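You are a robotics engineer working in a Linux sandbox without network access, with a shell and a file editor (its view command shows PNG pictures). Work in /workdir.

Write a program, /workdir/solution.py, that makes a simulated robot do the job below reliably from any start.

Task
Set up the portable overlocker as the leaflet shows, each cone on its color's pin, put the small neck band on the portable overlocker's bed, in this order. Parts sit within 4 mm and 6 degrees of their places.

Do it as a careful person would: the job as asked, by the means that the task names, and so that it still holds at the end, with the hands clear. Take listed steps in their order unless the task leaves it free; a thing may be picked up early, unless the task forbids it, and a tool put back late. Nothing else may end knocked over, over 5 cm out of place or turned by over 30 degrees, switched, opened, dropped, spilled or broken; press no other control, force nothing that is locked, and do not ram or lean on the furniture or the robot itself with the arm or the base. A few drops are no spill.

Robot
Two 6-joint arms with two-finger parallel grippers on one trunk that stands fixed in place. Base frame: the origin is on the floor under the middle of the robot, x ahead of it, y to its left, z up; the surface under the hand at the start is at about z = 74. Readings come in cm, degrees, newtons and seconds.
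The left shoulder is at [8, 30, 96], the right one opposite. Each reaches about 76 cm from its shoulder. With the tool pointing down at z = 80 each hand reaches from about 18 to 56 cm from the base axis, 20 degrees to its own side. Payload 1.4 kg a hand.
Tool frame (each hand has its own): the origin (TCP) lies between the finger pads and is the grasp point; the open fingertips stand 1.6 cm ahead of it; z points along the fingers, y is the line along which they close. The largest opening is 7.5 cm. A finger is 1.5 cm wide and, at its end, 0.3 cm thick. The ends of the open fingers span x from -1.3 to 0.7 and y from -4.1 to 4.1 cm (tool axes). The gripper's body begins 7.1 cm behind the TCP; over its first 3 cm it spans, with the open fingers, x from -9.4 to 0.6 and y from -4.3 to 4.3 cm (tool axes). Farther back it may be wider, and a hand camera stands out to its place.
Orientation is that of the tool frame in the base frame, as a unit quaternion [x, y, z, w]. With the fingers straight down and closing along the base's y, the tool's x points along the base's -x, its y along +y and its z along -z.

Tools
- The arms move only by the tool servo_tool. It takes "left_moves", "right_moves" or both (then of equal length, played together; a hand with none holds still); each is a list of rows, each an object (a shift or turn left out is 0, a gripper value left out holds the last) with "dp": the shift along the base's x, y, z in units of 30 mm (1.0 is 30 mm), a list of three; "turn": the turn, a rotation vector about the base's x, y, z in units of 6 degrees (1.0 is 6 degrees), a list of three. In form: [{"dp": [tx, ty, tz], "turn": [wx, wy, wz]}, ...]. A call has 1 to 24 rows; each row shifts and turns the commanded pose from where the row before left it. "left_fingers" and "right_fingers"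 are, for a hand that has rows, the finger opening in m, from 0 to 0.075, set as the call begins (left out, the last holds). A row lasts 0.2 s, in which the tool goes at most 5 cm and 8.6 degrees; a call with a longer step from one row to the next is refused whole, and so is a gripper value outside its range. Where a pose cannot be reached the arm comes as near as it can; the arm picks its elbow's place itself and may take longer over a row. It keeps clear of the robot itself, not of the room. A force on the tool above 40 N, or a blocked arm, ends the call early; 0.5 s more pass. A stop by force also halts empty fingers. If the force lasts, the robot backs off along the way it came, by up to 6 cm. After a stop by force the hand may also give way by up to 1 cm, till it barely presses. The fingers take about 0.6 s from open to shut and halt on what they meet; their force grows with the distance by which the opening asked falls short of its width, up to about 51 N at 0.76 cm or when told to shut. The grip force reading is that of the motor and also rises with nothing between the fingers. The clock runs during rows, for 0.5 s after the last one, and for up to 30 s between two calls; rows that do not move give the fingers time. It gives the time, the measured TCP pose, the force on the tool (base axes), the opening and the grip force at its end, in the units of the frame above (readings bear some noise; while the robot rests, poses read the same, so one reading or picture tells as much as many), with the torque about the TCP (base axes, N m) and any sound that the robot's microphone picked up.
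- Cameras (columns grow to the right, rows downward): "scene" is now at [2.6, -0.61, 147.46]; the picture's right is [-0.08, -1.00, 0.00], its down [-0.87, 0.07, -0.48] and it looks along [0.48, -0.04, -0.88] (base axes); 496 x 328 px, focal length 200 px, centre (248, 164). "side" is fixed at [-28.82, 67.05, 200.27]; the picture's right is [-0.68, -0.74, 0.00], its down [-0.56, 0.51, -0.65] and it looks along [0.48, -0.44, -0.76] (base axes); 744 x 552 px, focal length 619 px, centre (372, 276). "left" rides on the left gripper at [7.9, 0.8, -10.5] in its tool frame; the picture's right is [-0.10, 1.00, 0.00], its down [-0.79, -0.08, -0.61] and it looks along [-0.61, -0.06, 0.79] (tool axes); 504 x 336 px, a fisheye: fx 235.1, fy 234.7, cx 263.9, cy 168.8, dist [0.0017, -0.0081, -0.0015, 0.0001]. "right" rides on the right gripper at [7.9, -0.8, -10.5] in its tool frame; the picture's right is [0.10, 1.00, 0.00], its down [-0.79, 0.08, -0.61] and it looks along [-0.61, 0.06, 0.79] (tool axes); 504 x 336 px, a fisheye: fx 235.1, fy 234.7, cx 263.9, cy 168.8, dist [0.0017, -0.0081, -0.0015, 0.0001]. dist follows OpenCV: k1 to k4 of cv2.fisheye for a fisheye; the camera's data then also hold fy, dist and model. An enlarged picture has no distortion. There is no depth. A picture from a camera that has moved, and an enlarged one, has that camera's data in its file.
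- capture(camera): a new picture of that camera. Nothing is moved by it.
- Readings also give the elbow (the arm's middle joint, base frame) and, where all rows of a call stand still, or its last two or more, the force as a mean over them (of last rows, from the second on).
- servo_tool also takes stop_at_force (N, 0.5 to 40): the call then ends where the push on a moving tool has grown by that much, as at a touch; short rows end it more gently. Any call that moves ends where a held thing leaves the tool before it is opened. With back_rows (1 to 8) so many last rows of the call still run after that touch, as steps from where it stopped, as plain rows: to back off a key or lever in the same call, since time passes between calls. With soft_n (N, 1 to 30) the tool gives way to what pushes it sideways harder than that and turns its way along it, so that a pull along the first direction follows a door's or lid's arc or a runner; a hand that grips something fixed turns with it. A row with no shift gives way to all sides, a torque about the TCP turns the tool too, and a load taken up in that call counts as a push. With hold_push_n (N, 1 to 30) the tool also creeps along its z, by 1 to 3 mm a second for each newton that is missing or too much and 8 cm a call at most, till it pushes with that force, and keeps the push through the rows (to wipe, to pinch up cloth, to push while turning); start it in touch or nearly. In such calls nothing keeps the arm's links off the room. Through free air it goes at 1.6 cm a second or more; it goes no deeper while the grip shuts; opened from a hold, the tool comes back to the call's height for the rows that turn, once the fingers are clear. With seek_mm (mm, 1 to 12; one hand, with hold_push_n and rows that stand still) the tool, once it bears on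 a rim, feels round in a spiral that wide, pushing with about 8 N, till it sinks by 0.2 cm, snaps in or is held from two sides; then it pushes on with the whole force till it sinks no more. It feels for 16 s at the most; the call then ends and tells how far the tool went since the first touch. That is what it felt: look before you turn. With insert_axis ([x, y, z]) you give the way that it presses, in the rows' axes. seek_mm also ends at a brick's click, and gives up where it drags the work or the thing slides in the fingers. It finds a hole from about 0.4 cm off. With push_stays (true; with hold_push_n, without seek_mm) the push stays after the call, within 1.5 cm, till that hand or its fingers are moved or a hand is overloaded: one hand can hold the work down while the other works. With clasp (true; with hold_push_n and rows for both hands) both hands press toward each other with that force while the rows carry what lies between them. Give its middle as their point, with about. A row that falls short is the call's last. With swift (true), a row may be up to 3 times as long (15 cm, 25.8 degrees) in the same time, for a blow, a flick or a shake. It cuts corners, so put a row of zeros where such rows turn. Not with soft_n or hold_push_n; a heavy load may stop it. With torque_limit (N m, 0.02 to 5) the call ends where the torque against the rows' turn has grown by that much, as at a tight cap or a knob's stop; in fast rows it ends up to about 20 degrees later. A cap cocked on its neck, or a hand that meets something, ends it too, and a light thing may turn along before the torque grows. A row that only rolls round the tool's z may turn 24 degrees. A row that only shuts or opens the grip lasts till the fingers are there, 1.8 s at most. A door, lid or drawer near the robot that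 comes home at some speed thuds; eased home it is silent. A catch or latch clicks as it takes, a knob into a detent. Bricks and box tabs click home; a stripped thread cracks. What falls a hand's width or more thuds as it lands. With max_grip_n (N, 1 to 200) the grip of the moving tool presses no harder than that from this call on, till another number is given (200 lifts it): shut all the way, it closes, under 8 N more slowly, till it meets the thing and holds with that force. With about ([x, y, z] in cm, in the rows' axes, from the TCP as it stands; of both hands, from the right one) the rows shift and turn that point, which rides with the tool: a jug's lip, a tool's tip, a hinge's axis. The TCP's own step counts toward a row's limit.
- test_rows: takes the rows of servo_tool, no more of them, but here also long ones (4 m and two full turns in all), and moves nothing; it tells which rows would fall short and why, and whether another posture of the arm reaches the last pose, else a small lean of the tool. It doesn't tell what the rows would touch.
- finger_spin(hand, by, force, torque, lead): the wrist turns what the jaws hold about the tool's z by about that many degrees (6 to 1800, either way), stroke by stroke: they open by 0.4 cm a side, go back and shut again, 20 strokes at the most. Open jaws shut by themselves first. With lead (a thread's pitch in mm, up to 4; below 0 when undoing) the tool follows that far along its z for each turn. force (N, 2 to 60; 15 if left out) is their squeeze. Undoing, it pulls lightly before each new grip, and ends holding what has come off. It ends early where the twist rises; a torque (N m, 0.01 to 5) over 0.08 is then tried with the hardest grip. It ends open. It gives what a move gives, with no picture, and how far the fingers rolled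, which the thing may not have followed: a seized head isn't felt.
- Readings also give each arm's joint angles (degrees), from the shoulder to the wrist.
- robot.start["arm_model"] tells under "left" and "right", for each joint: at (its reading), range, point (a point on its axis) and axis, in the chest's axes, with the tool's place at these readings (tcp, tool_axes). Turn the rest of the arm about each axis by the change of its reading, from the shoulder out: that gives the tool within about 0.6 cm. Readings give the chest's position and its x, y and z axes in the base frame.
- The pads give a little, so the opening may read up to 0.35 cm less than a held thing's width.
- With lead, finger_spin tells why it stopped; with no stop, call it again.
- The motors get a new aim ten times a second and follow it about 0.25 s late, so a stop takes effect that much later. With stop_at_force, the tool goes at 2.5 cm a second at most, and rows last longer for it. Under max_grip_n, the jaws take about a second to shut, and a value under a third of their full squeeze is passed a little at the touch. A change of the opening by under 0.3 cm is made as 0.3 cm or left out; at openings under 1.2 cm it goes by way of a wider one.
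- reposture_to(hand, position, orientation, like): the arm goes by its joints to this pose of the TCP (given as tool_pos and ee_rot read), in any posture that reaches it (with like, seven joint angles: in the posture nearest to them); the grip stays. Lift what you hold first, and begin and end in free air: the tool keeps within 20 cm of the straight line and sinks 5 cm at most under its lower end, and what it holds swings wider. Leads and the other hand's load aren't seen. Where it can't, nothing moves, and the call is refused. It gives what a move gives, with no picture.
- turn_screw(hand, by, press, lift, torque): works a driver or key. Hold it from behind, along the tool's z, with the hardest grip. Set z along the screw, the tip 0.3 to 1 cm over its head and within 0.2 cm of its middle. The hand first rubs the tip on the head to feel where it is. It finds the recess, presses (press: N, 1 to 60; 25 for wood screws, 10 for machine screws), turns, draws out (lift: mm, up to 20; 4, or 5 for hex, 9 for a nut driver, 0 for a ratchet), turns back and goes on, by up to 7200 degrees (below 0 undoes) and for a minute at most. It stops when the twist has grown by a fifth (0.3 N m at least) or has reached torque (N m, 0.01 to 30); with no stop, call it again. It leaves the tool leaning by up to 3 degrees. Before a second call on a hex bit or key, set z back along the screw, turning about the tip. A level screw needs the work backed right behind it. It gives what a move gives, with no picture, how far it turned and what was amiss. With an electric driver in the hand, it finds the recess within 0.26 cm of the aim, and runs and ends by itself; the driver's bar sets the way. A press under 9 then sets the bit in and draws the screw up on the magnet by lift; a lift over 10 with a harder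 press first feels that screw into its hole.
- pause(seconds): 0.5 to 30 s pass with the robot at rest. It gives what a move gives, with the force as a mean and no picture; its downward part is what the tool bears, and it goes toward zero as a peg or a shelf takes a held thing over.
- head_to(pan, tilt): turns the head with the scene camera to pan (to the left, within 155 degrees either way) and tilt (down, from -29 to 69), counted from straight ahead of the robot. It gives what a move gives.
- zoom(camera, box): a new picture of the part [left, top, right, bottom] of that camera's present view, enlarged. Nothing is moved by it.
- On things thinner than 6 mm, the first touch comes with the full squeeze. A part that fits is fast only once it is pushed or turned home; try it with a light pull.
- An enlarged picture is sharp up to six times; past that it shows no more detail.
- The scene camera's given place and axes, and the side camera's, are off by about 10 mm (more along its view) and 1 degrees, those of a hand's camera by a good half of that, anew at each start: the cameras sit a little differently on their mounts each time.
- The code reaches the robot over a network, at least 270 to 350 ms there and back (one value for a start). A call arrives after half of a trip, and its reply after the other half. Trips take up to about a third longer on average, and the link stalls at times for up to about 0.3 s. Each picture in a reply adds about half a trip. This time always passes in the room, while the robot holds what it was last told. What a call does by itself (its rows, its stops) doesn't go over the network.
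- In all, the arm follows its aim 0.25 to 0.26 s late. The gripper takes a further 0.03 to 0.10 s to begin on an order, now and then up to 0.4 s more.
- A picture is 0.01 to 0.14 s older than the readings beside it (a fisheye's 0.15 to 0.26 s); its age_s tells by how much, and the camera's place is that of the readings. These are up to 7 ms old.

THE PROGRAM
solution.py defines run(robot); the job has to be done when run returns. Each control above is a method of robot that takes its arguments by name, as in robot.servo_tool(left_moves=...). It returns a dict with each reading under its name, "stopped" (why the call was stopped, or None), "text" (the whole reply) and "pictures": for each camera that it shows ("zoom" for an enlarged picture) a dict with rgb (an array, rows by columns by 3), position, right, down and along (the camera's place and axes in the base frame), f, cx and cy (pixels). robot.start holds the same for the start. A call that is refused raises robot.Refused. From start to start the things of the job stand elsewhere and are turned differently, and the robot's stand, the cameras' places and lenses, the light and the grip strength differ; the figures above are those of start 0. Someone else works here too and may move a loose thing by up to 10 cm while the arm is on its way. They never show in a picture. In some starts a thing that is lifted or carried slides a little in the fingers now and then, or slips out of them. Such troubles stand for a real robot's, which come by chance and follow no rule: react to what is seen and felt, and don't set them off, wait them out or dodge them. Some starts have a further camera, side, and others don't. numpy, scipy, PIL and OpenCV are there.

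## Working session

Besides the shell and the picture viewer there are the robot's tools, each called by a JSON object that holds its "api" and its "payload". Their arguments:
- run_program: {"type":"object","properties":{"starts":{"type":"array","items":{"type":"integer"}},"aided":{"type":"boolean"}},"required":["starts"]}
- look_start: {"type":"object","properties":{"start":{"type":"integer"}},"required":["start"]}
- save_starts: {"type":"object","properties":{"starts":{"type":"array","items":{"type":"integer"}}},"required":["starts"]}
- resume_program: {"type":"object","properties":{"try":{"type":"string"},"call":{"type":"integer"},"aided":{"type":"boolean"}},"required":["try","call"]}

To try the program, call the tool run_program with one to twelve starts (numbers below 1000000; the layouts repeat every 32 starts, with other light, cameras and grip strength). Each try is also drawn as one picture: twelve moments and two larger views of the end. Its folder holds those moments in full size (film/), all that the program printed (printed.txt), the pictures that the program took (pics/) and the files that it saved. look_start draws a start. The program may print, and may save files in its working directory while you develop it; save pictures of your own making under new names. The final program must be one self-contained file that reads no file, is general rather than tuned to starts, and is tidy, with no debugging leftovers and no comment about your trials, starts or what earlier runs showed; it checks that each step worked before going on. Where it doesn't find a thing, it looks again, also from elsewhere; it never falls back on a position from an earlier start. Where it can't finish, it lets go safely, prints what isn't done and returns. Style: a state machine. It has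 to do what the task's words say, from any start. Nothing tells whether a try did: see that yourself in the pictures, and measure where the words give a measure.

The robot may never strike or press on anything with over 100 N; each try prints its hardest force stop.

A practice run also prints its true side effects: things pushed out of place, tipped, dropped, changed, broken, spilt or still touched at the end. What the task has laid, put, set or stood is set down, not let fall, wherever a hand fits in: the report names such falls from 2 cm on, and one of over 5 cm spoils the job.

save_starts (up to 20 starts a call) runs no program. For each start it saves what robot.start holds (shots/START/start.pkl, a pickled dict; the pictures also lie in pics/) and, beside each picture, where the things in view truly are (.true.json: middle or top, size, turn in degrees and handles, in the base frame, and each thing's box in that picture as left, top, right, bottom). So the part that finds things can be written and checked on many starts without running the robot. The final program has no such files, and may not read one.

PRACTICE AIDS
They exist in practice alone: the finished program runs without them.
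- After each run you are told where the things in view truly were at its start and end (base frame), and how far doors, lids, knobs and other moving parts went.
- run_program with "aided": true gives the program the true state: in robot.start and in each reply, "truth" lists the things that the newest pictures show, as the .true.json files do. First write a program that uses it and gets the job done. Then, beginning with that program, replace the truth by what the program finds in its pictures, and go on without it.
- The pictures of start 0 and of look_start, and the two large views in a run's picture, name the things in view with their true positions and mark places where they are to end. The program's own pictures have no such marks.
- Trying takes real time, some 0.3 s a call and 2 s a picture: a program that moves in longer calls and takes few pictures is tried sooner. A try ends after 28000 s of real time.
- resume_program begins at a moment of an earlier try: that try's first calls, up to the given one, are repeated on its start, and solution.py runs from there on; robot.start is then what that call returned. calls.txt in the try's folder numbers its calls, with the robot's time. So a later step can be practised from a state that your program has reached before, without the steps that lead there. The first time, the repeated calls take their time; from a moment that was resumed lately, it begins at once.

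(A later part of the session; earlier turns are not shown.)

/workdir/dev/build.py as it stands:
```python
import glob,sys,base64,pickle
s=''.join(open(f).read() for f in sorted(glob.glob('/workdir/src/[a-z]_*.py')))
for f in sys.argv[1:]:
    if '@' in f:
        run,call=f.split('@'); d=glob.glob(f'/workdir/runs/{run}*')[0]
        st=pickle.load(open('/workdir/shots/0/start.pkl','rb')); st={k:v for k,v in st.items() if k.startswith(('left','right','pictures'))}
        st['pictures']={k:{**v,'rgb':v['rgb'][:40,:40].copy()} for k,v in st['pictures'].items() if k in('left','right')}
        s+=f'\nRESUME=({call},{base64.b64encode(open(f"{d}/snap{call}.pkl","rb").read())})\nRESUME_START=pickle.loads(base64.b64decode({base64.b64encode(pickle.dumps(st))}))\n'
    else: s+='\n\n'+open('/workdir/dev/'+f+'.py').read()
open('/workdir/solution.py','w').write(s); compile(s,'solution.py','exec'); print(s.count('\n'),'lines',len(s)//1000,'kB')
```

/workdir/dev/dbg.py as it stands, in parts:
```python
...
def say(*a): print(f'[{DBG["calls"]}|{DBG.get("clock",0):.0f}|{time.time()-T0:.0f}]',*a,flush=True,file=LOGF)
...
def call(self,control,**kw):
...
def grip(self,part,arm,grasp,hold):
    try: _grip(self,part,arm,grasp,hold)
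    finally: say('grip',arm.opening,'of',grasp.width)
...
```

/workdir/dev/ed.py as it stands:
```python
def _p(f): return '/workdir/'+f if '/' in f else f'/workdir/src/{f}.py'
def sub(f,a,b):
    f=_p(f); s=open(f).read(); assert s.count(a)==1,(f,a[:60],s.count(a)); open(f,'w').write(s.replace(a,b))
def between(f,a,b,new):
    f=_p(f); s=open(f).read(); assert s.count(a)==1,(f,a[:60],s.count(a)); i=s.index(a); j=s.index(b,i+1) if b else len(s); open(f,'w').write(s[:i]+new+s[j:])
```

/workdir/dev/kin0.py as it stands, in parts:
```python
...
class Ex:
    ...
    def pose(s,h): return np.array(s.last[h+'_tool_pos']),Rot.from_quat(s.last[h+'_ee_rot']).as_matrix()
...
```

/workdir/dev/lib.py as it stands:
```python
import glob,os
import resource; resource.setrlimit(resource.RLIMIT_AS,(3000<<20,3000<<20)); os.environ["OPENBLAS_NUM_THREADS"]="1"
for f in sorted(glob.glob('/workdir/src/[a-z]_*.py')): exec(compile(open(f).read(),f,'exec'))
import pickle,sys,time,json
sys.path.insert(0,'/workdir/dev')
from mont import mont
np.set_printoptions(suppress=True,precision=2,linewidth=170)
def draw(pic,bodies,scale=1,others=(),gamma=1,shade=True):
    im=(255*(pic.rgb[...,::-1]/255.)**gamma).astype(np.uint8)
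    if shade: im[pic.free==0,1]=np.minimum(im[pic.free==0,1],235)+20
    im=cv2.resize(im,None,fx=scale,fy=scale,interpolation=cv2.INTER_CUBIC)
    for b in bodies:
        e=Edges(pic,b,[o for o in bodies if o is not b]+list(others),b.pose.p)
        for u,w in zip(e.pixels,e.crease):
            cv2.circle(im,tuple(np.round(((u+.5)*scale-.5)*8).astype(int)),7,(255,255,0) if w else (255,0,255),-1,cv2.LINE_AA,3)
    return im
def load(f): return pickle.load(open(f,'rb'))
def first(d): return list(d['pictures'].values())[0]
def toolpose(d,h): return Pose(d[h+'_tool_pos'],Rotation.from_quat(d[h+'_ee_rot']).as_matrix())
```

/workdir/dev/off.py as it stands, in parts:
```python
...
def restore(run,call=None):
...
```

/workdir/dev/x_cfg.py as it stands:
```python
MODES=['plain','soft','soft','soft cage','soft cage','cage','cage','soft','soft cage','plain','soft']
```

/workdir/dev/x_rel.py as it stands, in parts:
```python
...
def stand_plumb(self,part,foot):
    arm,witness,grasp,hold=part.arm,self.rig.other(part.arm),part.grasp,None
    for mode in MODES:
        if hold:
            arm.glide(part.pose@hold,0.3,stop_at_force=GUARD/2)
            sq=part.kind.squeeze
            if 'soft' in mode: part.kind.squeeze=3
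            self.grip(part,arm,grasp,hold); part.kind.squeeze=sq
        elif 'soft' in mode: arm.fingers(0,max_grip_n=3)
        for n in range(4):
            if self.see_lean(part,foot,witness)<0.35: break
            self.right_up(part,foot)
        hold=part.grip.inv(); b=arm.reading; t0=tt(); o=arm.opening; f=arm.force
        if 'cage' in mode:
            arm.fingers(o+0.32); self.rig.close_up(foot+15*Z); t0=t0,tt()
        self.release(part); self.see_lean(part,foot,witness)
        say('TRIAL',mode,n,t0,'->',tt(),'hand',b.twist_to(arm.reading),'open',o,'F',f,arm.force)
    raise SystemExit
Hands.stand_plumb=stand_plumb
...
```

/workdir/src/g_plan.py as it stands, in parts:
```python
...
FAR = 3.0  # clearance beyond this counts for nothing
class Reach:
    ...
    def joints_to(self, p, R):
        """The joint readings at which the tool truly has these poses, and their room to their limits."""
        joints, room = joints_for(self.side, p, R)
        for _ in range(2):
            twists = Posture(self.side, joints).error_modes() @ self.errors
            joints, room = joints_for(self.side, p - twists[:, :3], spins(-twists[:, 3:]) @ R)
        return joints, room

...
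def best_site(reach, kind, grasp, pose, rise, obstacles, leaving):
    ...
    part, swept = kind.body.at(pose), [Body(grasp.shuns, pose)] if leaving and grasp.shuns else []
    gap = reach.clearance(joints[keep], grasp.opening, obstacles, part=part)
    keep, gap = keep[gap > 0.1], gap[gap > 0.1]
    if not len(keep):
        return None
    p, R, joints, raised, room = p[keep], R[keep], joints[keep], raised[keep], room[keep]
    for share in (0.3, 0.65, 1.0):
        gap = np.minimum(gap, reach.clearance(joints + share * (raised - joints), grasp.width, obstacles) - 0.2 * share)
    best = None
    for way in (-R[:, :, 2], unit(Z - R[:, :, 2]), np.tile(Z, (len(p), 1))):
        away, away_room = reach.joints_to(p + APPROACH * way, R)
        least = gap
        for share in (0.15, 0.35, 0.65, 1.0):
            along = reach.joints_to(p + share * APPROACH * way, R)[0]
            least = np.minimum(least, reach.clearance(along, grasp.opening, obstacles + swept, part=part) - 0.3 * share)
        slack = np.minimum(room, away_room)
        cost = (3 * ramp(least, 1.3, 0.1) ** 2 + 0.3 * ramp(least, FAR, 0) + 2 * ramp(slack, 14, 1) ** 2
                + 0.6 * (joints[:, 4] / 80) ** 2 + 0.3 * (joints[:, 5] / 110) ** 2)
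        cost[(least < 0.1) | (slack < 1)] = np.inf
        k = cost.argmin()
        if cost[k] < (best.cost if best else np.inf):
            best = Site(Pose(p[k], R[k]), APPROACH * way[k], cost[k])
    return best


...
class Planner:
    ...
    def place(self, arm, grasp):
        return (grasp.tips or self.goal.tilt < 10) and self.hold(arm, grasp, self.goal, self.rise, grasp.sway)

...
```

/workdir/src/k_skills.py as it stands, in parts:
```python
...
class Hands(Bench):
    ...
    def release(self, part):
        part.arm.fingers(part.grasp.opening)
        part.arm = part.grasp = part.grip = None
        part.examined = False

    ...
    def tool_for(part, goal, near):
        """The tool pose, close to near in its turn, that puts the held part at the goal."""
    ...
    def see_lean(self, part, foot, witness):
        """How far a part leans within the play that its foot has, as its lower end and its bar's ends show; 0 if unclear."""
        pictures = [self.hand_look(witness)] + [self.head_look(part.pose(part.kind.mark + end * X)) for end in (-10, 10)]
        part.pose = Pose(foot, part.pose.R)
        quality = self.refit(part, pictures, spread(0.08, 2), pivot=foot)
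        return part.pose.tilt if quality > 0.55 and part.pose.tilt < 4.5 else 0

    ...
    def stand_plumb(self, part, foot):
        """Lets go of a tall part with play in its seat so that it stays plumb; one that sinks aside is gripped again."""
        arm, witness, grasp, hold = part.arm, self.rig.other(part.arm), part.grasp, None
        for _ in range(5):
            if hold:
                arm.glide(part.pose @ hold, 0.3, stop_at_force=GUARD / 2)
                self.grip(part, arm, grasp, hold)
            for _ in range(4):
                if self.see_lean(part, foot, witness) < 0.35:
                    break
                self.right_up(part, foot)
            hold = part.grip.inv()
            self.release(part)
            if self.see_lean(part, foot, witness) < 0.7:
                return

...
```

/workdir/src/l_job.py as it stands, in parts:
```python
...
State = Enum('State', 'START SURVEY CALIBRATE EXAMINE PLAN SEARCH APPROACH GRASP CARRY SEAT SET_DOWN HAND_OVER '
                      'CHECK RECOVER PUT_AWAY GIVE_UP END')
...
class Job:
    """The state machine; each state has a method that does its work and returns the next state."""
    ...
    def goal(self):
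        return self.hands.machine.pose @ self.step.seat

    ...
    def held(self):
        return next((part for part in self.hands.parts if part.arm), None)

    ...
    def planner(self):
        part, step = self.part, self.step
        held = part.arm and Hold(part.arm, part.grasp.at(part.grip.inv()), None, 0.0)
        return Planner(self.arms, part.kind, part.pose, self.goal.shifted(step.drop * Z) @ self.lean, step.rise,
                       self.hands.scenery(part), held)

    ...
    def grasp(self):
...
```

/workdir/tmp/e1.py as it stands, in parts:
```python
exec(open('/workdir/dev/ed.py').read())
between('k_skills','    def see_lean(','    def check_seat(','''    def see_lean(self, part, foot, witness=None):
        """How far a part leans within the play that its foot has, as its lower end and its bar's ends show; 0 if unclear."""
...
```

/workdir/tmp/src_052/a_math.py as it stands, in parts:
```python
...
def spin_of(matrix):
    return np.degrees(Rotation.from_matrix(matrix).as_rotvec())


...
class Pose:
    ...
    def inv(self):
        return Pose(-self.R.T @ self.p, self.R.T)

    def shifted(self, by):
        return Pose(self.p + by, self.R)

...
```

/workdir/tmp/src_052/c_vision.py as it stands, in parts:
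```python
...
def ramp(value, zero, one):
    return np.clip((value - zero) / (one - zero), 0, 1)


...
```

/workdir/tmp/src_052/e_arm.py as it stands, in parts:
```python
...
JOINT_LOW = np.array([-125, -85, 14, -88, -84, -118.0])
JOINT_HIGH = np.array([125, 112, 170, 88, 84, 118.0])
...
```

```bash
cd /workdir; awk -F'[[|]' '$2>=300 && $2<=345' runs/063_start135/log.txt | sed 's/  */ /g' | cut -c1-150; echo;  awk -F'[[|]' '$2>=330 && $2<=338' runs/062_start133/log.txt | grep PLAN; sed -n '/^def joints_for/,/^def /p' src/e_arm.py; grep -n "LIMITS" src/e_arm.py | head -3
```

```text
[302|523|383] lower F6 from [-0. 0.04 5.36] h -0.10 [-0.01 0.09] [-1. -0. 7.]
[304|527|384] == CHECK cone holder
[306|527|386] refit cone holder q0.88 at [-12.19 -0.03 3.48] t0.1 y-59.5 d0.14/0.3 err [ 0.01 -0.03 -0.02] true tilt 0 yaw 30.0
[314|533|393] survey M [42.16 13. 74. ] 0.5 lost [] heaps 3
[314|533|394] == PLAN blue cone 0.3 left w4.5 [43.41 25.35 74.52] 0.2(t19 h-12) 0.2(t20 h-19) final 
[314|533|394] == APPROACH blue cone
[317|546|398] refit blue cone q0.90 at [ 1.27 12.35 0.7 ] t0.9 y-0.0 d0.21/0.6 err [ 0.06 0.04 -0.05] true tilt 0 yaw -17.0
[317|546|398] == GRASP blue cone
[319|549|400] refit blue cone q0.76 at [ 1.24 12.4 0.77] t1.0 y-0.0 d0.09/0.2 err [0.02 0.06 0.01] true tilt 0 yaw -17.0
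[321|554|401] grip 4.46 of 4.5
[323|556|404] refit blue cone q0.69 at [ 0.95 12.42 3.34] t1.0 y-0.1 d0.06/0.4 err [ 0.04 0.09 -0.01] true tilt 0 yaw -17.0
[323|556|404] == CARRY blue cone
[325|562|409] refit blue cone q0.63 at [12.32 -0.33 13.12] t1.6 y-9.3 d0.10/0.9 err [-0.03 0.02 -0.03] true tilt 1 yaw -26.0
[325|562|409] == SEAT blue cone
[325|562|409] !! SETBACK out of reach of the left arm
[325|562|409] == RECOVER blue cone
[327|565|412] refit blue cone q0.61 at [12.33 -0.34 13.13] t1.7 y-9.3 d0.01/0.1 err [-0.03 0.02 -0.03] true tilt 1 yaw -26.0
[327|565|413] == PLAN blue cone 1.5 left w4.5 [54.49 12.77 87.13] None 0.2(t18 h31) via [31.54 46.41 74.01] 0/0 
[327|565|413] == CARRY blue cone
[331|575|420] learn left q0.00 n16 
[331|575|421] refit blue cone q0.72 at [-10.62 33.51 3.1 ] t1.6 y40.4 d0.14/1.1 err [0.03 0.05 0.04] true tilt 1 yaw 24.0
[331|575|421] == SET_DOWN blue cone
[336|590|429] lower F3 from [0.03 0.05 2.07] h 0.01 [0.2 0.13] [-2. -1. 7.]

[333|583|427] == PLAN blue cone 0.3 right w4.5 [38.78  9.38 74.48] 0.2(t20 h51) 0.2(t20 h30) final  
def joints_for(side, p, R):
    """Joint angles for each tool pose, and by how many degrees they keep within their ranges."""
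    p, R = np.reshape(p, (-1, 3)), np.reshape(R, (-1, 3, 3))
    wrist = p - R @ WRIST_TO_TCP - arm_base(side)
    azimuth, radius = np.degrees(np.arctan2(wrist[:, 1], wrist[:, 0])), np.hypot(wrist[:, 0], wrist[:, 1])
    local = about(2, -azimuth) @ R
    lean = (np.degrees(np.arctan2(local[:, 0, 2], local[:, 2, 2])) + 60) % 360 - 60
    rest = POINTING_DOWN @ about(1, 180 - lean) @ local
    yaw = np.degrees(np.arctan2(-rest[:, 1, 2], rest[:, 2, 2]))
    roll = np.degrees(np.arctan2(-rest[:, 0, 1], rest[:, 0, 0]))
    out, up = radius - 2 - WRIST_LINK * np.sin(np.radians(lean)), wrist[:, 2] - WRIST_LINK * np.cos(np.radians(lean))
    lower = np.hypot(FOREARM, FOREARM_OFFSET)
    cosine = (out ** 2 + up ** 2 - UPPER_ARM ** 2 - lower ** 2) / (2 * UPPER_ARM * lower)
    bend = np.arccos(np.clip(cosine, -1, 1))
    shoulder = np.degrees(np.arctan2(out, up) - np.arctan2(lower * np.sin(bend), UPPER_ARM + lower * np.cos(bend)))
    elbow = np.degrees(bend + np.arctan2(FOREARM_OFFSET, FOREARM))
    joints = np.c_[azimuth, shoulder, elbow, lean - shoulder - elbow, yaw, roll]
    room = np.minimum(joints - JOINT_LOW, JOINT_HIGH - joints)
    room[:, 2] = np.minimum(room[:, 2], 400 * (1 - cosine) - 6)
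    return joints, np.minimum(room.min(1), 2 * (radius - 10))


def finger_section(z):
```

```bash
cd /workdir; cat > tmp/t8.py <<'E'
exec(open('/workdir/dev/off.py').read().split("if __name__")[0])
for run,c in (('063_start135',327),('062_start133',353)):
    job=restore(run,c); part=job.held; arm=part.arm; h=job.hands
    print(arm.joints,arm.errors,JOINT_LOW,JOINT_HIGH)
    for z in (9,8.3,7.4,4,0):
        t=h.tool_for(part,job.goal.shifted(z*Z),arm.tool); print(z,arm.joints_to(t.p[None],t.R[None]))
    print(part.grip.p,spin_of(part.grip.R),part.grasp.pose.p,part.grip.inv().p, part.grip.R.T@part.grip.R)
    pl=job.planner(); print(pl.place(arm,pl.held.grasp))
E
python tmp/t8.py; sed -n '/^def spin_onto/,/^def /p' src/a_math.py
```

```text
[-18.8   55.08  28.39  76.19  -0.13  -1.48] [ 1.96  2.16  0.45 -0.03  0.54  1.64 -0.31  0.39  0.59  0.35  1.05  0.34 -0.2   0.64 -0.53  0.41 -0.25 -0.13 -1.08 -1.17 -1.85 -0.54 -0.65  0.17 -0.3   0.75  0.26 -0.31
 -0.17  0.78 -0.18 -0.43 -0.55] [-125.  -85.   14.  -88.  -84. -118.] [125. 112. 170.  88.  84. 118.]
9 (array([[-18.5 ,  62.7 ,  13.76,  84.89,  -0.07,  -1.17]]), array([-11.79]))
8.3 (array([[-18.51,  59.37,  22.02,  79.97,  -0.07,  -1.18]]), array([-1.85]))
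7.4 (array([[-18.52,  56.25,  30.26,  74.86,  -0.07,  -1.19]]), array([10.47]))
4 (array([[-18.55,  52.53,  45.13,  63.72,  -0.08,  -1.22]]), array([24.28]))
0 (array([[-18.59,  52.15,  54.94,  54.3 ,  -0.09,  -1.25]]), array([33.7]))
[ 2.61 -0.02  8.28] [ -14.15 -160.95    1.92] [-0.47  0.    8.6 ] [-0.15  0.    8.67] [[ 1.  0. -0.]
 [ 0.  1.  0.]
 [-0.  0.  1.]]
None
[51.55 42.74 71.82 43.16 -1.34  1.14] [ 2.48  1.66  0.31 -0.77  0.48  0.56  0.41  1.06  1.75  0.89  0.31  0.17  0.33 -0.1   2.65 -0.61 -0.03 -0.22 -0.27  0.9  -1.25 -0.55  0.49  0.07  0.11  0.51 -0.33 -0.46
 -0.25 -0.1  -0.53 -0.38  0.37] [-125.  -85.   14.  -88.  -84. -118.] [125. 112. 170.  88.  84. 118.]
9 (array([[ 32.71,  62.49,  13.76,  83.07,  -7.58, -16.64]]), array([-13.1]))
8.3 (array([[ 32.72,  60.  ,  20.28,  79.05,  -7.58, -16.63]]), array([-3.41]))
7.4 (array([[ 32.73,  56.51,  29.29,  73.54,  -7.58, -16.62]]), array([8.61]))
4 (array([[ 32.77,  52.65,  44.47,  62.24,  -7.56, -16.58]]), array([25.76]))
0 (array([[ 32.82,  52.23,  54.34,  52.78,  -7.55, -16.54]]), array([35.22]))
[2.63 0.01 8.16] [  68.4  -147.42  -11.66] [-0.47  0.    8.6 ] [-0.08 -0.15  8.57] [[1. 0. 0.]
 [0. 1. 0.]
 [0. 0. 1.]]
None
def spin_onto(a, b):
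    """The shortest rotation that takes direction a to direction b."""
    a, b = unit(a), unit(b)
    axis = np.cross(a, b)
    return spin(unit(axis) * np.degrees(np.arctan2(norm(axis), a @ b)))


def angle_between(a, b):
```

```bash
cd /workdir; awk -F'[[|]' '$2>=140 && $2<=166' runs/063_start137/log.txt | sed 's/  */ /g' | cut -c1-150; sed -n 146,153p runs/063_start137/calls.txt;  sed -n 279,285p runs/062_start133/calls.txt; ls runs/063_start137/ | grep -E "^(o01[45]|snap1)"
```

```text
[146|255|197] survey M [38.45 17.58 74. ] -0.8 lost [] heaps 3
[146|255|198] == PLAN cone holder 0.8 left w3.3 [30.48 28.3 74.54] 0.4(t30 h40) 0.3(t30 h-21) final 
[146|255|198] == APPROACH cone holder
[149|268|201] refit cone holder q0.93 at [-8.26 10.49 0.83] t0.3 y-0.0 d0.34/0.3 err [-0.06 -0.02 0.03] true tilt 0 yaw 90.0
[149|268|201] == GRASP cone holder
[152|273|203] !! SETBACK the hand did not get to the cone holder
[152|273|203] == RECOVER cone holder
[161|279|210] survey M [38.45 17.58 74. ] -0.8 lost [] heaps 3
[161|279|211] == PLAN cone holder 0.8 left w3.3 [30.34 28.19 74.83] 0.4(t20 h-19) 0.3(t20 h-21) final 
[161|279|211] == APPROACH cone holder
[164|291|214] refit cone holder q0.95 at [-8.2 10.52 0.79] t0.3 y-0.0 d0.08/0.6 err [ 0.01 0.03 -0.01] true tilt 0 yaw 90.0
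[164|291|214] == GRASP cone holder
[166|294|217] refit cone holder q0.91 at [-8.22 10.56 0.81] t0.3 y-0.0 d0.05/0.0 err [-0.01 0.07 0.01] true tilt 0 yaw 90.0
146 259.2 s zoom
147 263.1 s servo_tool
148 267.8 s servo_tool
149 268.1 s capture
150 270.5 s servo_tool
151 271.6 s servo_tool
152 272.6 s servo_tool
153 274.1 s servo_tool
279 499.4 s capture
280 500.9 s pause
281 501.2 s capture
282 503.8 s servo_tool
283 504.8 s servo_tool
284 505.9 s servo_tool
285 507.4 s servo_tool
o0146_survey.jpg
o0149_holder0.jpg
snap146.pkl
snap161.pkl
snap195.pkl
```

```bash
cd /workdir; cat > /tmp/e.py <<'E'
exec(open('/workdir/dev/ed.py').read())
sub('g_plan','''    best = None
    for way in (-R''','''    strain = 0.6 * (joints[:, 4] / 80) ** 2 + 0.3 * (joints[:, 5] / 110) ** 2 + 0.8 * ramp(raised[:, 2], 52, 30) ** 2
    best = None
    for way in (-R''')
sub('g_plan','''        cost = (3 * ramp(least, 1.3, 0.1) ** 2 + 0.3 * ramp(least, FAR, 0) + 2 * ramp(slack, 14, 1) ** 2
                + 0.6 * (joints[:, 4] / 80) ** 2 + 0.3 * (joints[:, 5] / 110) ** 2)
''','''        cost = strain + 3 * ramp(least, 1.3, 0.1) ** 2 + 0.3 * ramp(least, FAR, 0) + 2 * ramp(slack, 14, 1) ** 2
''')
sub('k_skills','''        for _ in range(5):
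            if hold:''','''        for _ in range(10):
            if hold:''')
sub('k_skills','''            self.release(part)
            if self.see_lean(part, foot, witness) < 0.7:''','''            self.release(part)
            self.rig.call('pause', seconds=2.0)
            if self.see_lean(part, foot, witness) < 0.7:''')
E
python /tmp/e.py; python dev/off.py 063_start135@314 062_start133@333 063_start138; cat dev/x_slip.py; cp -r src tmp/src_064
```

```text
135 314 ue cone 0.3 l w4.5 0.2(t29 h-11) 0.2(t30 h-19)  1s | 2pt 46/46 x32 z131 0.0s | 6pt 59/40 x44 z99 0.0s
133 333 ue cone 0.3 r w4.5 0.2(t30 h51) 0.2(t30 h30)  1s | 2pt 55/55 x32 z131 0.0s | 6pt 43/21 x37 z100 0.0s
138 50 tension 2.4 r w5.5 0.2(t20 h1) 2.2(t20 h90)  1s | 2pt 43/43 x31 z131 0.0s | 9pt 76/42 x34 z96 1.4s
138 92 catcher 2.5 r w0.25 0.6(t50 h1) 1.4(t50 h0)  3s | 8pt 69/64 x32 z131 0.3s | 2pt 21/21 x54 z81 0.0s
138 131  holder 1.5 l w3.3 0.2(t41 h-19) 1.1(t40 h-10)  1s | 2pt 66/66 x31 z131 0.0s | 6pt 87/57 x39 z95 0.0s
138 179  holder 0.5 l w3.3 0.2(t20 h15) 0.3(t20 h-20)  1s | 2pt 53/53 x32 z131 0.0s | 8pt 72/68 x34 z91 0.7s
138 210  holder 0.4 l w3.3 0.2(t11 h-15) 0.2(t10 h-20)  1s | 2pt 49/49 x31 z131 0.0s | 6pt 54/38 x33 z94 0.0s
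138 244  holder 0.4 l w3.3 0.2(t11 h-7) 0.2(t10 h-20)  1s | 2pt 48/48 x31 z131 0.0s | 6pt 47/33 x32 z93 0.0s
138 280 ue cone 0.4 l w4.5 0.2(t39 h-10) 0.2(t40 h-20)  1s | 2pt 52/52 x32 z131 0.0s | 6pt 79/49 x39 z100 0.0s
138 315 en cone 0.3 l w4.5 0.2(t28 h-12) 0.2(t30 h-20)  0s | 2pt 43/43 x31 z131 0.0s | 6pt 44/15 x45 z103 0.0s
138 350 ed cone 0.3 l w4.5 0.2(t20 h-1) 0.2(t20 h-30)  1s | 2pt 38/38 x32 z131 0.0s | 6pt 36/23 x43 z99 0.0s
138 388 ow cone 0.4 l w4.5 0.2(t39 h-10) 0.2(t40 h-40)  0s | 2pt 49/49 x32 z131 0.0s | 6pt 90/64 x29 z108 0.0s
138 424 ad tree 3.1 r w1.4 0.2(t50 h1) 0.2(t50 h30) air 16s | 2pt 33/33 x31 z131 0.0s | 8pt 73/71 x24 z115 0.9s
138 488 ck band 3.1 r w0.6 0.8(t1 h-153) 2.2(t0 h0)  1s | 2pt 48/48 x32 z131 0.0s | 6pt 87/53 x29 z95 0.0s
# practice only: each step's part is let fall once, somewhere on its first carry
_carry=Job.carry; _fol=Arm.follow; SL={'on':None}
def carry(self):
    if RESUME or getattr(self.step,'dropped',0) or not any(k in self.step.name for k in SLIP_PARTS): return _carry(self)
    self.step.dropped=1; self.hands.park(self.hands.rig.other(self.leg.arm)); SL['on']=self.part
    return _carry(self)
Job.carry=carry
def fol(self,path,speed):
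    part,SL['on']=SL['on'],None
    if not part: return _fol(self,path,speed)
    g=np.random.default_rng(DBG['calls']+int(self.rig.robot.start['pictures']['scene']['rgb'].sum()))
    fine=np.vstack([np.linspace(a,b,int(travel(a,b))+2)[:-1] for a,b in zip(path,path[1:])]); u=g.uniform(0,.8); k=int(u*len(fine))
    if k>1: _fol(self,list(fine[:k:3])+[fine[k]],speed)
    part.ride(); say(f'TEST drop {part.name} u{u:.2f}',part.middle,f'tilt {part.pose.tilt:.0f}')
    self.fingers(min(7.5,self.opening+3)); self.send([STILL]*3); self.fingers(0)
    return False
Arm.follow=fol
_giveup=Job.give_up
def give_up(self):
    _giveup(self); say('TEST FAILED',self.step.name,[(t['centre'],t.get('tilt')) for t in DBG['truth'] or [] if t['name'].split()[-1]==self.step.name.split()[-1] and 'centre' in t])
    ps=[p for p in self.hands.parts if p.kind is self.step.kind and not p.seat]; p=max(ps,key=lambda p:p.handled)
    p.seat=Pose((0,0,-200)); p.pose=self.hands.machine.pose@p.seat; self.step.part=p
    return State.SURVEY
Job.give_up=give_up
_rec=Job.recover
def rec(self):
    r=_rec(self); SL['tell']=True; return r
Job.recover=rec
_sv=Job.survey
def sv(self):
    r=_sv(self)
    if SL.pop('tell',0):
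        for p in self.hands.parts:
            if p.handled and not p.seat: say('TEST seen',p.name,p.pose and (p.middle,f't{p.pose.tilt:.0f} s{p.score:.2f}',versus(self.hands,p)))
    return r
Job.survey=sv
SETBACKS_A_STEP=7
```

```bash
cd /workdir; cat src/h_survey.py; grep -l "left the tool" runs/*/log.txt | while read f; do echo $f $(grep -B30 -m1 "left the tool" $f | grep "==" | tail -1 | cut -c1-60); done
```

```text
# --------------------------------------------------------------------------- finding things in the scene camera's view

TABLE_TOP, BOARD = 74.0, 0.8
FARTHEST = 84.0  # no hand can take what lies farther ahead


def peaks(share, radius, count):
    """Pixels at the middles of the thickest patches, a radius apart."""
    heap = cv2.GaussianBlur(share[::2, ::2].astype(np.float32), (0, 0), radius / 5)
    floor, found = max(0.3 * heap.max(), 0.02), []
    while len(found) < count and heap.max() > floor:
        spot = cv2.minMaxLoc(heap)[3]
        found.append(2 * np.array(spot))
        cv2.circle(heap, spot, radius // 2, 0, -1)
    return found


def patches(mask, least):
    """The pixels of each connected patch of at least this size, the largest first."""
    _, labels, stats, _ = cv2.connectedComponentsWithStats(mask.astype(np.uint8))
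    areas = stats[1:, cv2.CC_STAT_AREA]
    return [np.argwhere(labels == k + 1)[:, ::-1] for k in np.argsort(-areas) if areas[k] >= least]


def grown(mask, radius):
    return cv2.distanceTransform(1 - mask.astype(np.uint8), cv2.DIST_L2, 3) <= radius


def opened(mask, radius):
    """The part of the mask that is at least twice the radius wide."""
    return grown(~grown(~mask, radius), radius)


def closed(mask, radius):
    return ~opened(~mask, radius)


def table_in(picture):
    """The table top's ranges in x and y."""
    wood = opened((picture.colour('wood') > 0.5) & (picture.value > 0.3), 3)
    x, y, _ = picture.on_level(patches(wood, 0)[0], TABLE_TOP).T
    near, far = np.percentile(x[np.abs(y) < 30], [0.5, 99.7])
    return np.array([(near, far), np.percentile(y[np.abs(x - far + 8) < 6], [0.3, 99.7])])


def over_table(picture, table, height=0.0):
    """A mask of the pixels that show what lies over the table at this height."""
    rows, columns = picture.free.shape
    spots = picture.on_level(np.dstack(np.meshgrid(np.arange(1, columns, 3), np.arange(1, rows, 3))), TABLE_TOP + height)
    inside = ((spots[..., :2] > table[:, 0]) & (spots[..., :2] < table[:, 1])).all(2)
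    return cv2.resize(inside.astype(np.uint8), (columns, rows), interpolation=cv2.INTER_NEAREST) > 0


def likely_poses(picture, body, guesses, span, turn, others):
    """Scores and poses, the best first: each guess slid and turned until its colours fill its outline."""
    slides = np.linspace(-span, span, 11)
    twists = np.array([(x, y, 0, 0, 0, w) for x in slides for y in slides for w in {-turn, 0, turn}])
    results = []
    for guess in guesses:
        pivot = guess(np.mean(body.bounds(), 0))
        edges = Edges(picture, body.at(guess), others, pivot)
        if len(edges) > 10:
            width = np.clip(0.2 * span * np.median(np.linalg.norm(edges.motion_across[:, :2], axis=1)), 2, 7)
            scores = edges.contrast(twists, width) / (edges.weights[~edges.crease].sum() + 8)
            results.append((scores.max(), guess.moved(twists[scores.argmax()], pivot)))
    return sorted(results, key=lambda result: -result[0])


def find_machine(picture, machine):
    """The machine's fit, searched round the teal patches."""
    head = np.array([0.2, -19.5, 24])
    spots = picture.on_level(peaks(picture.colour('teal'), 60, 3), TABLE_TOP + head[2])
    guesses = [upright(spot, yaw) @ Pose(-head) for spot in spots for yaw in range(0, 360, 12)]
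    fits = []
    for _, pose in likely_poses(picture, machine, guesses, 4.0, 4, [])[:4]:
        fits.append(fit_pose(machine.at(pose), [picture], spread(1.5, (1.2, 1.2, 3)), pivot=pose(MACHINE_MIDDLE)))
    return max(fits, key=lambda fit: fit.quality, default=None)


def likeness(picture, kind, fit, others):
    """How well a fitted part agrees with the picture: by its edges, by its colour within, and by how whole it shows."""
    spots = picture.project(fit.pose(kind.skin))
    whole = ((spots > 0) & (spots < picture.free.shape[::-1])).all(1).mean()
    inside = picture.silhouette(Body([Hull(kind.showy.pieces[0])], fit.pose))
    pixels = np.argwhere(inside)[:, ::-1][::7]
    if len(pixels) < 5:
        return 0.0
    points = picture.pose.p + picture.rays(pixels) * norm(fit.pose(kind.mark) - picture.pose.p)
    seen = ~np.any([body.hides(points, picture.pose.p) for body in [*others, *picture.blockers]], axis=0)
    fill = picture.colour(kind.colour)[pixels[seen, 1], pixels[seen, 0]].sum() / (seen.sum() + 0.1 * len(seen))
    return fit.quality * float(ramp(fill, 0.15, 0.6) * ramp(whole, 0, 0.6))


def sight(picture, kind, pose, others):
    """The likeness and pose of a part that is expected to rest near this pose."""
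    tilt = 5 if kind.round or pose.tilt > 45 else 1
    doubt = kind.unspun(spread((0.5, 0.5, 0.4), (tilt, tilt, 4)), pose)
    fit = fit_pose(kind.body.at(pose), [picture], doubt, others, pose(kind.middle))
    odds = 1.0 if pose.tilt < 45 else 0.85 ** (len(kind.rests) - 1) if kind.round else 0.92
    return odds * likeness(picture, kind, fit, others), fit.pose


def shows_holes(picture, pose):
    """Whether the bed extension has two dark holes, as far apart as its pegs, where its underside is at this pose."""
    x, y = np.meshgrid(np.arange(-42, 43) / 5, np.arange(-12, 13) / 5)
    face = Picture.sample(picture.value, picture.project(pose(np.dstack([x, y, 0 * x])))) + 0.05
    around = np.minimum(*(cv2.morphologyEx(face, cv2.MORPH_CLOSE, np.ones(size)) for size in ((1, 11), (11, 1))))
    depth = cv2.dilate((1 - face / around)[5:-5, 5:-5], np.ones((3, 5)))
    return np.minimum(depth[:, :-60], depth[:, 60:]).max() > 0.17


class Impression:
    """What is kept of a picture to tell later where the same view has changed."""

    def __init__(self, picture):
        self.centre, self.tones = picture.c, np.log(cv2.GaussianBlur(picture.image, (0, 0), 1.5) + 25)

    def changes(self, before):
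        warp = np.c_[np.eye(2), self.centre - before.centre]
        change = self.tones - cv2.warpAffine(before.tones, warp, self.tones.shape[1::-1], borderMode=cv2.BORDER_REPLICATE)
        return grown(opened(np.abs(change - np.median(change, (0, 1))).max(2) > 0.13, 3), 5)


def supports(picture, pixel, height, bodies):
    """The levels of the table and the bodies on which a point at this pixel may stand so high."""
    levels = np.arange(TABLE_TOP + 14, TABLE_TOP + 1.5, -0.2)
    feet, gaps = picture.on_level(pixel, levels[:, None] + height) - height * Z, np.ones(len(levels))
    for body in bodies:
        body.limit(feet, gaps)
    return [TABLE_TOP + BOARD / 2, *levels[1:][np.diff((gaps < 0.1).astype(int)) > 0]]


def sightings(picture, kind, table, open_area, others, count, fallen):
    """Likenesses and poses, the best first, of where parts of this kind may lie; fallen ones also on the others."""
    mark, sizes = kind.mark, np.sort(kind.showy.high - kind.showy.low)
    scale = picture.f[0] / (picture.pose.p[2] - TABLE_TOP - mark[2])
    share = picture.colour(kind.colour)
    share = share * (open_area & ~opened(closed(share * open_area > 0.3, 6), 0.65 * scale * norm(sizes[:2])))
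    guesses, table = [], np.minimum(table, [[FARTHEST], [np.inf]])
    for rest in kind.rests if fallen or kind.round else kind.rests[:1]:
        height = rest(mark)[2]
        for spot in peaks(share * over_table(picture, table, BOARD / 2 + height), int(np.clip(4 * sizes[2], 24, 45)), 20):
            guesses += [Pose(picture.on_level(spot, level + height) - R @ mark, R)
                        for level in supports(picture, spot, height, others if fallen else []) for R in kind.turnings(rest, 15)]
    found = []
    for _, pose in likely_poses(picture, kind.body, guesses, np.clip(0.3 * sizes[2], 1.5, 3.5), 5, others):
        near = [(score, other) for score, other in found if norm(pose(mark) - other(mark)) < 2]
        if not any(score > 0.75 or angle_between(pose.R[:, 2], other.R[:, 2]) < 60 for score, other in near):
            found.append(sight(picture, kind, pose, others))
        if len(found) >= 4 + 5 * count or sum(score > 0.75 for score, _ in found) >= count:
            break
    score, pose = max(found, key=lambda result: result[0], default=(1, None))
    if score < 0.85 and not kind.round:
        found += [sight(picture, kind, pose @ Pose(slide * X), others) for slide in (-4.5, -3, -1.5, 1.5, 3, 4.5)]
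    return sorted(found, key=lambda result: -result[0])


def heap_over(picture, pixels, slope):
    """A hull for an unknown thing that fills these pixels and rises from its near foot at this slope."""
    eye = picture.pose.p
    edge = cv2.convexHull(pixels)[:, 0]
    edge = np.vstack([a + np.outer(midpoints(int(norm(b - a)) + 1), b - a) for a, b in zip(edge, np.roll(edge, -1, 0))])
    feet = picture.on_level(edge, TABLE_TOP)
    bearing, radius = np.arctan2(*(feet - eye).T[1::-1]), np.hypot(*(feet - eye).T[:2])
    nearest = np.where(np.abs(bearing[:, None] - bearing) < 0.01, radius, np.inf).min(1)
    share = slope * (radius - nearest) / (eye[2] - TABLE_TOP + slope * radius)
    return Body([Hull(np.vstack([feet[::12] - Z, (feet + share[:, None] * (eye - feet))[::12]]))])


def clutter_in(picture, table, open_area):
    """The pixels of each thing on the table that is neither wood nor a known part."""
    inner = table + [1.5, -1.5]
    backdrop = Body([Box(inner[0, 1] + np.array([-1, 0]), inner[1], (TABLE_TOP, TABLE_TOP + 32))])
    behind = picture.silhouette(backdrop) & (picture.value > 0.5)
    area, glare = open_area & (over_table(picture, inner) | behind), picture.rgb.max(2) >= CLIPPED
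    odd = (picture.colour('wood') < 0.3) & ~glare & area
    odd |= closed(odd, 14) & glare & area
    within = over_table(picture, inner + [[6, 0], [0, 0]])
    return [pixels for pixels in patches(opened(closed(opened(odd, 1), 5), 7), 900) if within[tuple(pixels.T[::-1])].sum() > 300]


class BareTable:
    """Points of the table top, a centimetre apart, and how far each is from anything but bare table or a vacated area."""

    def __init__(self, picture, table, open_area, vacated):
        red, green, _ = cv2.split(cv2.GaussianBlur(picture.image, (0, 0), 2) + 1)
        wood = (picture.colour('wood', 2) > 0.5) & open_area
        bare = wood & (green / red > np.median((green / red)[wood & over_table(picture, table)]) - 0.055) | vacated
        x, y = np.meshgrid(np.arange(*table[0]), np.arange(*table[1]))
        self.points = np.dstack([x, y, 0 * x + TABLE_TOP])
        free = np.pad(Picture.sample(bare.astype(np.uint8), picture.project(self.points)), 1)
        self.room = cv2.distanceTransform(free, cv2.DIST_L2, 3)[1:-1, 1:-1]

    def spots(self, outline, margin, near):
        """A few points, apart from each other and handy from near, round which the outline has this margin."""
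        corners = cv2.convexHull(np.round(outline[:, :2] + 20).astype(np.int32))
        points = self.points[cv2.erode(self.room, cv2.fillConvexPoly(np.zeros((41, 41), np.uint8), corners, 1)) > margin]
        chosen = []
        while len(points) and len(chosen) < 4:
            chosen.append(points[np.argmin(np.linalg.norm(points - near, axis=1) + 3 * np.abs(points[:, 0] - 35))])
            points = points[np.linalg.norm(points - chosen[-1], axis=1) > 7]
        return chosen
runs/033_start20/log.txt [64|134|118] == GRASP bed extension
runs/033_start22/log.txt [109|198|1017] == CARRY bed extension
runs/033_start25/log.txt [371|819|2070] == GRASP green cone
runs/034_start17/log.txt [71|133|78] == CARRY bed extension
runs/035_start58/log.txt [187|320|193] == CARRY cone holder
runs/036_start63/log.txt [441|733|444] == GRASP yellow cone
runs/038_start3/log.txt [63|133|86] == GRASP bed extension
runs/040_start22/log.txt [73|146|84] == GRASP bed extension
runs/042_start3/log.txt [345|652|450] == CARRY cone holder
runs/046_start100/log.txt [224|358|208] == CARRY cone holder
runs/046_start108/log.txt [495|928|543] == CARRY yellow cone
runs/057_start125/log.txt [68|146|121] == CARRY bed extension
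runs/057_start126/log.txt [304|575|410] == CARRY blue cone
runs/057_start127/log.txt [578|1042|831] == PUT_AWAY thread tree
```

```bash
cd /workdir; cat > dev/x_first.py <<'E'
# practice only: end after the first step(s)
_chk=Job.check
def check(self):
    r=_chk(self); return State.END if self.steps[LAST].part else r
Job.check=check
def give_up(self):
    _giveup(self); say('TEST FAILED',self.step.name,[(t['centre'],t.get('tilt')) for t in DBG['truth'] or [] if t['name'].split()[-1]==self.step.name.split()[-1] and 'centre' in t]); return State.END
Job.give_up=give_up
E
echo "SLIP_PARTS=['extension']; LAST=0" > dev/x_cfg.py; python dev/build.py dbg x_cfg x_slip x_first
```

```text
2979 lines 152 kB
```

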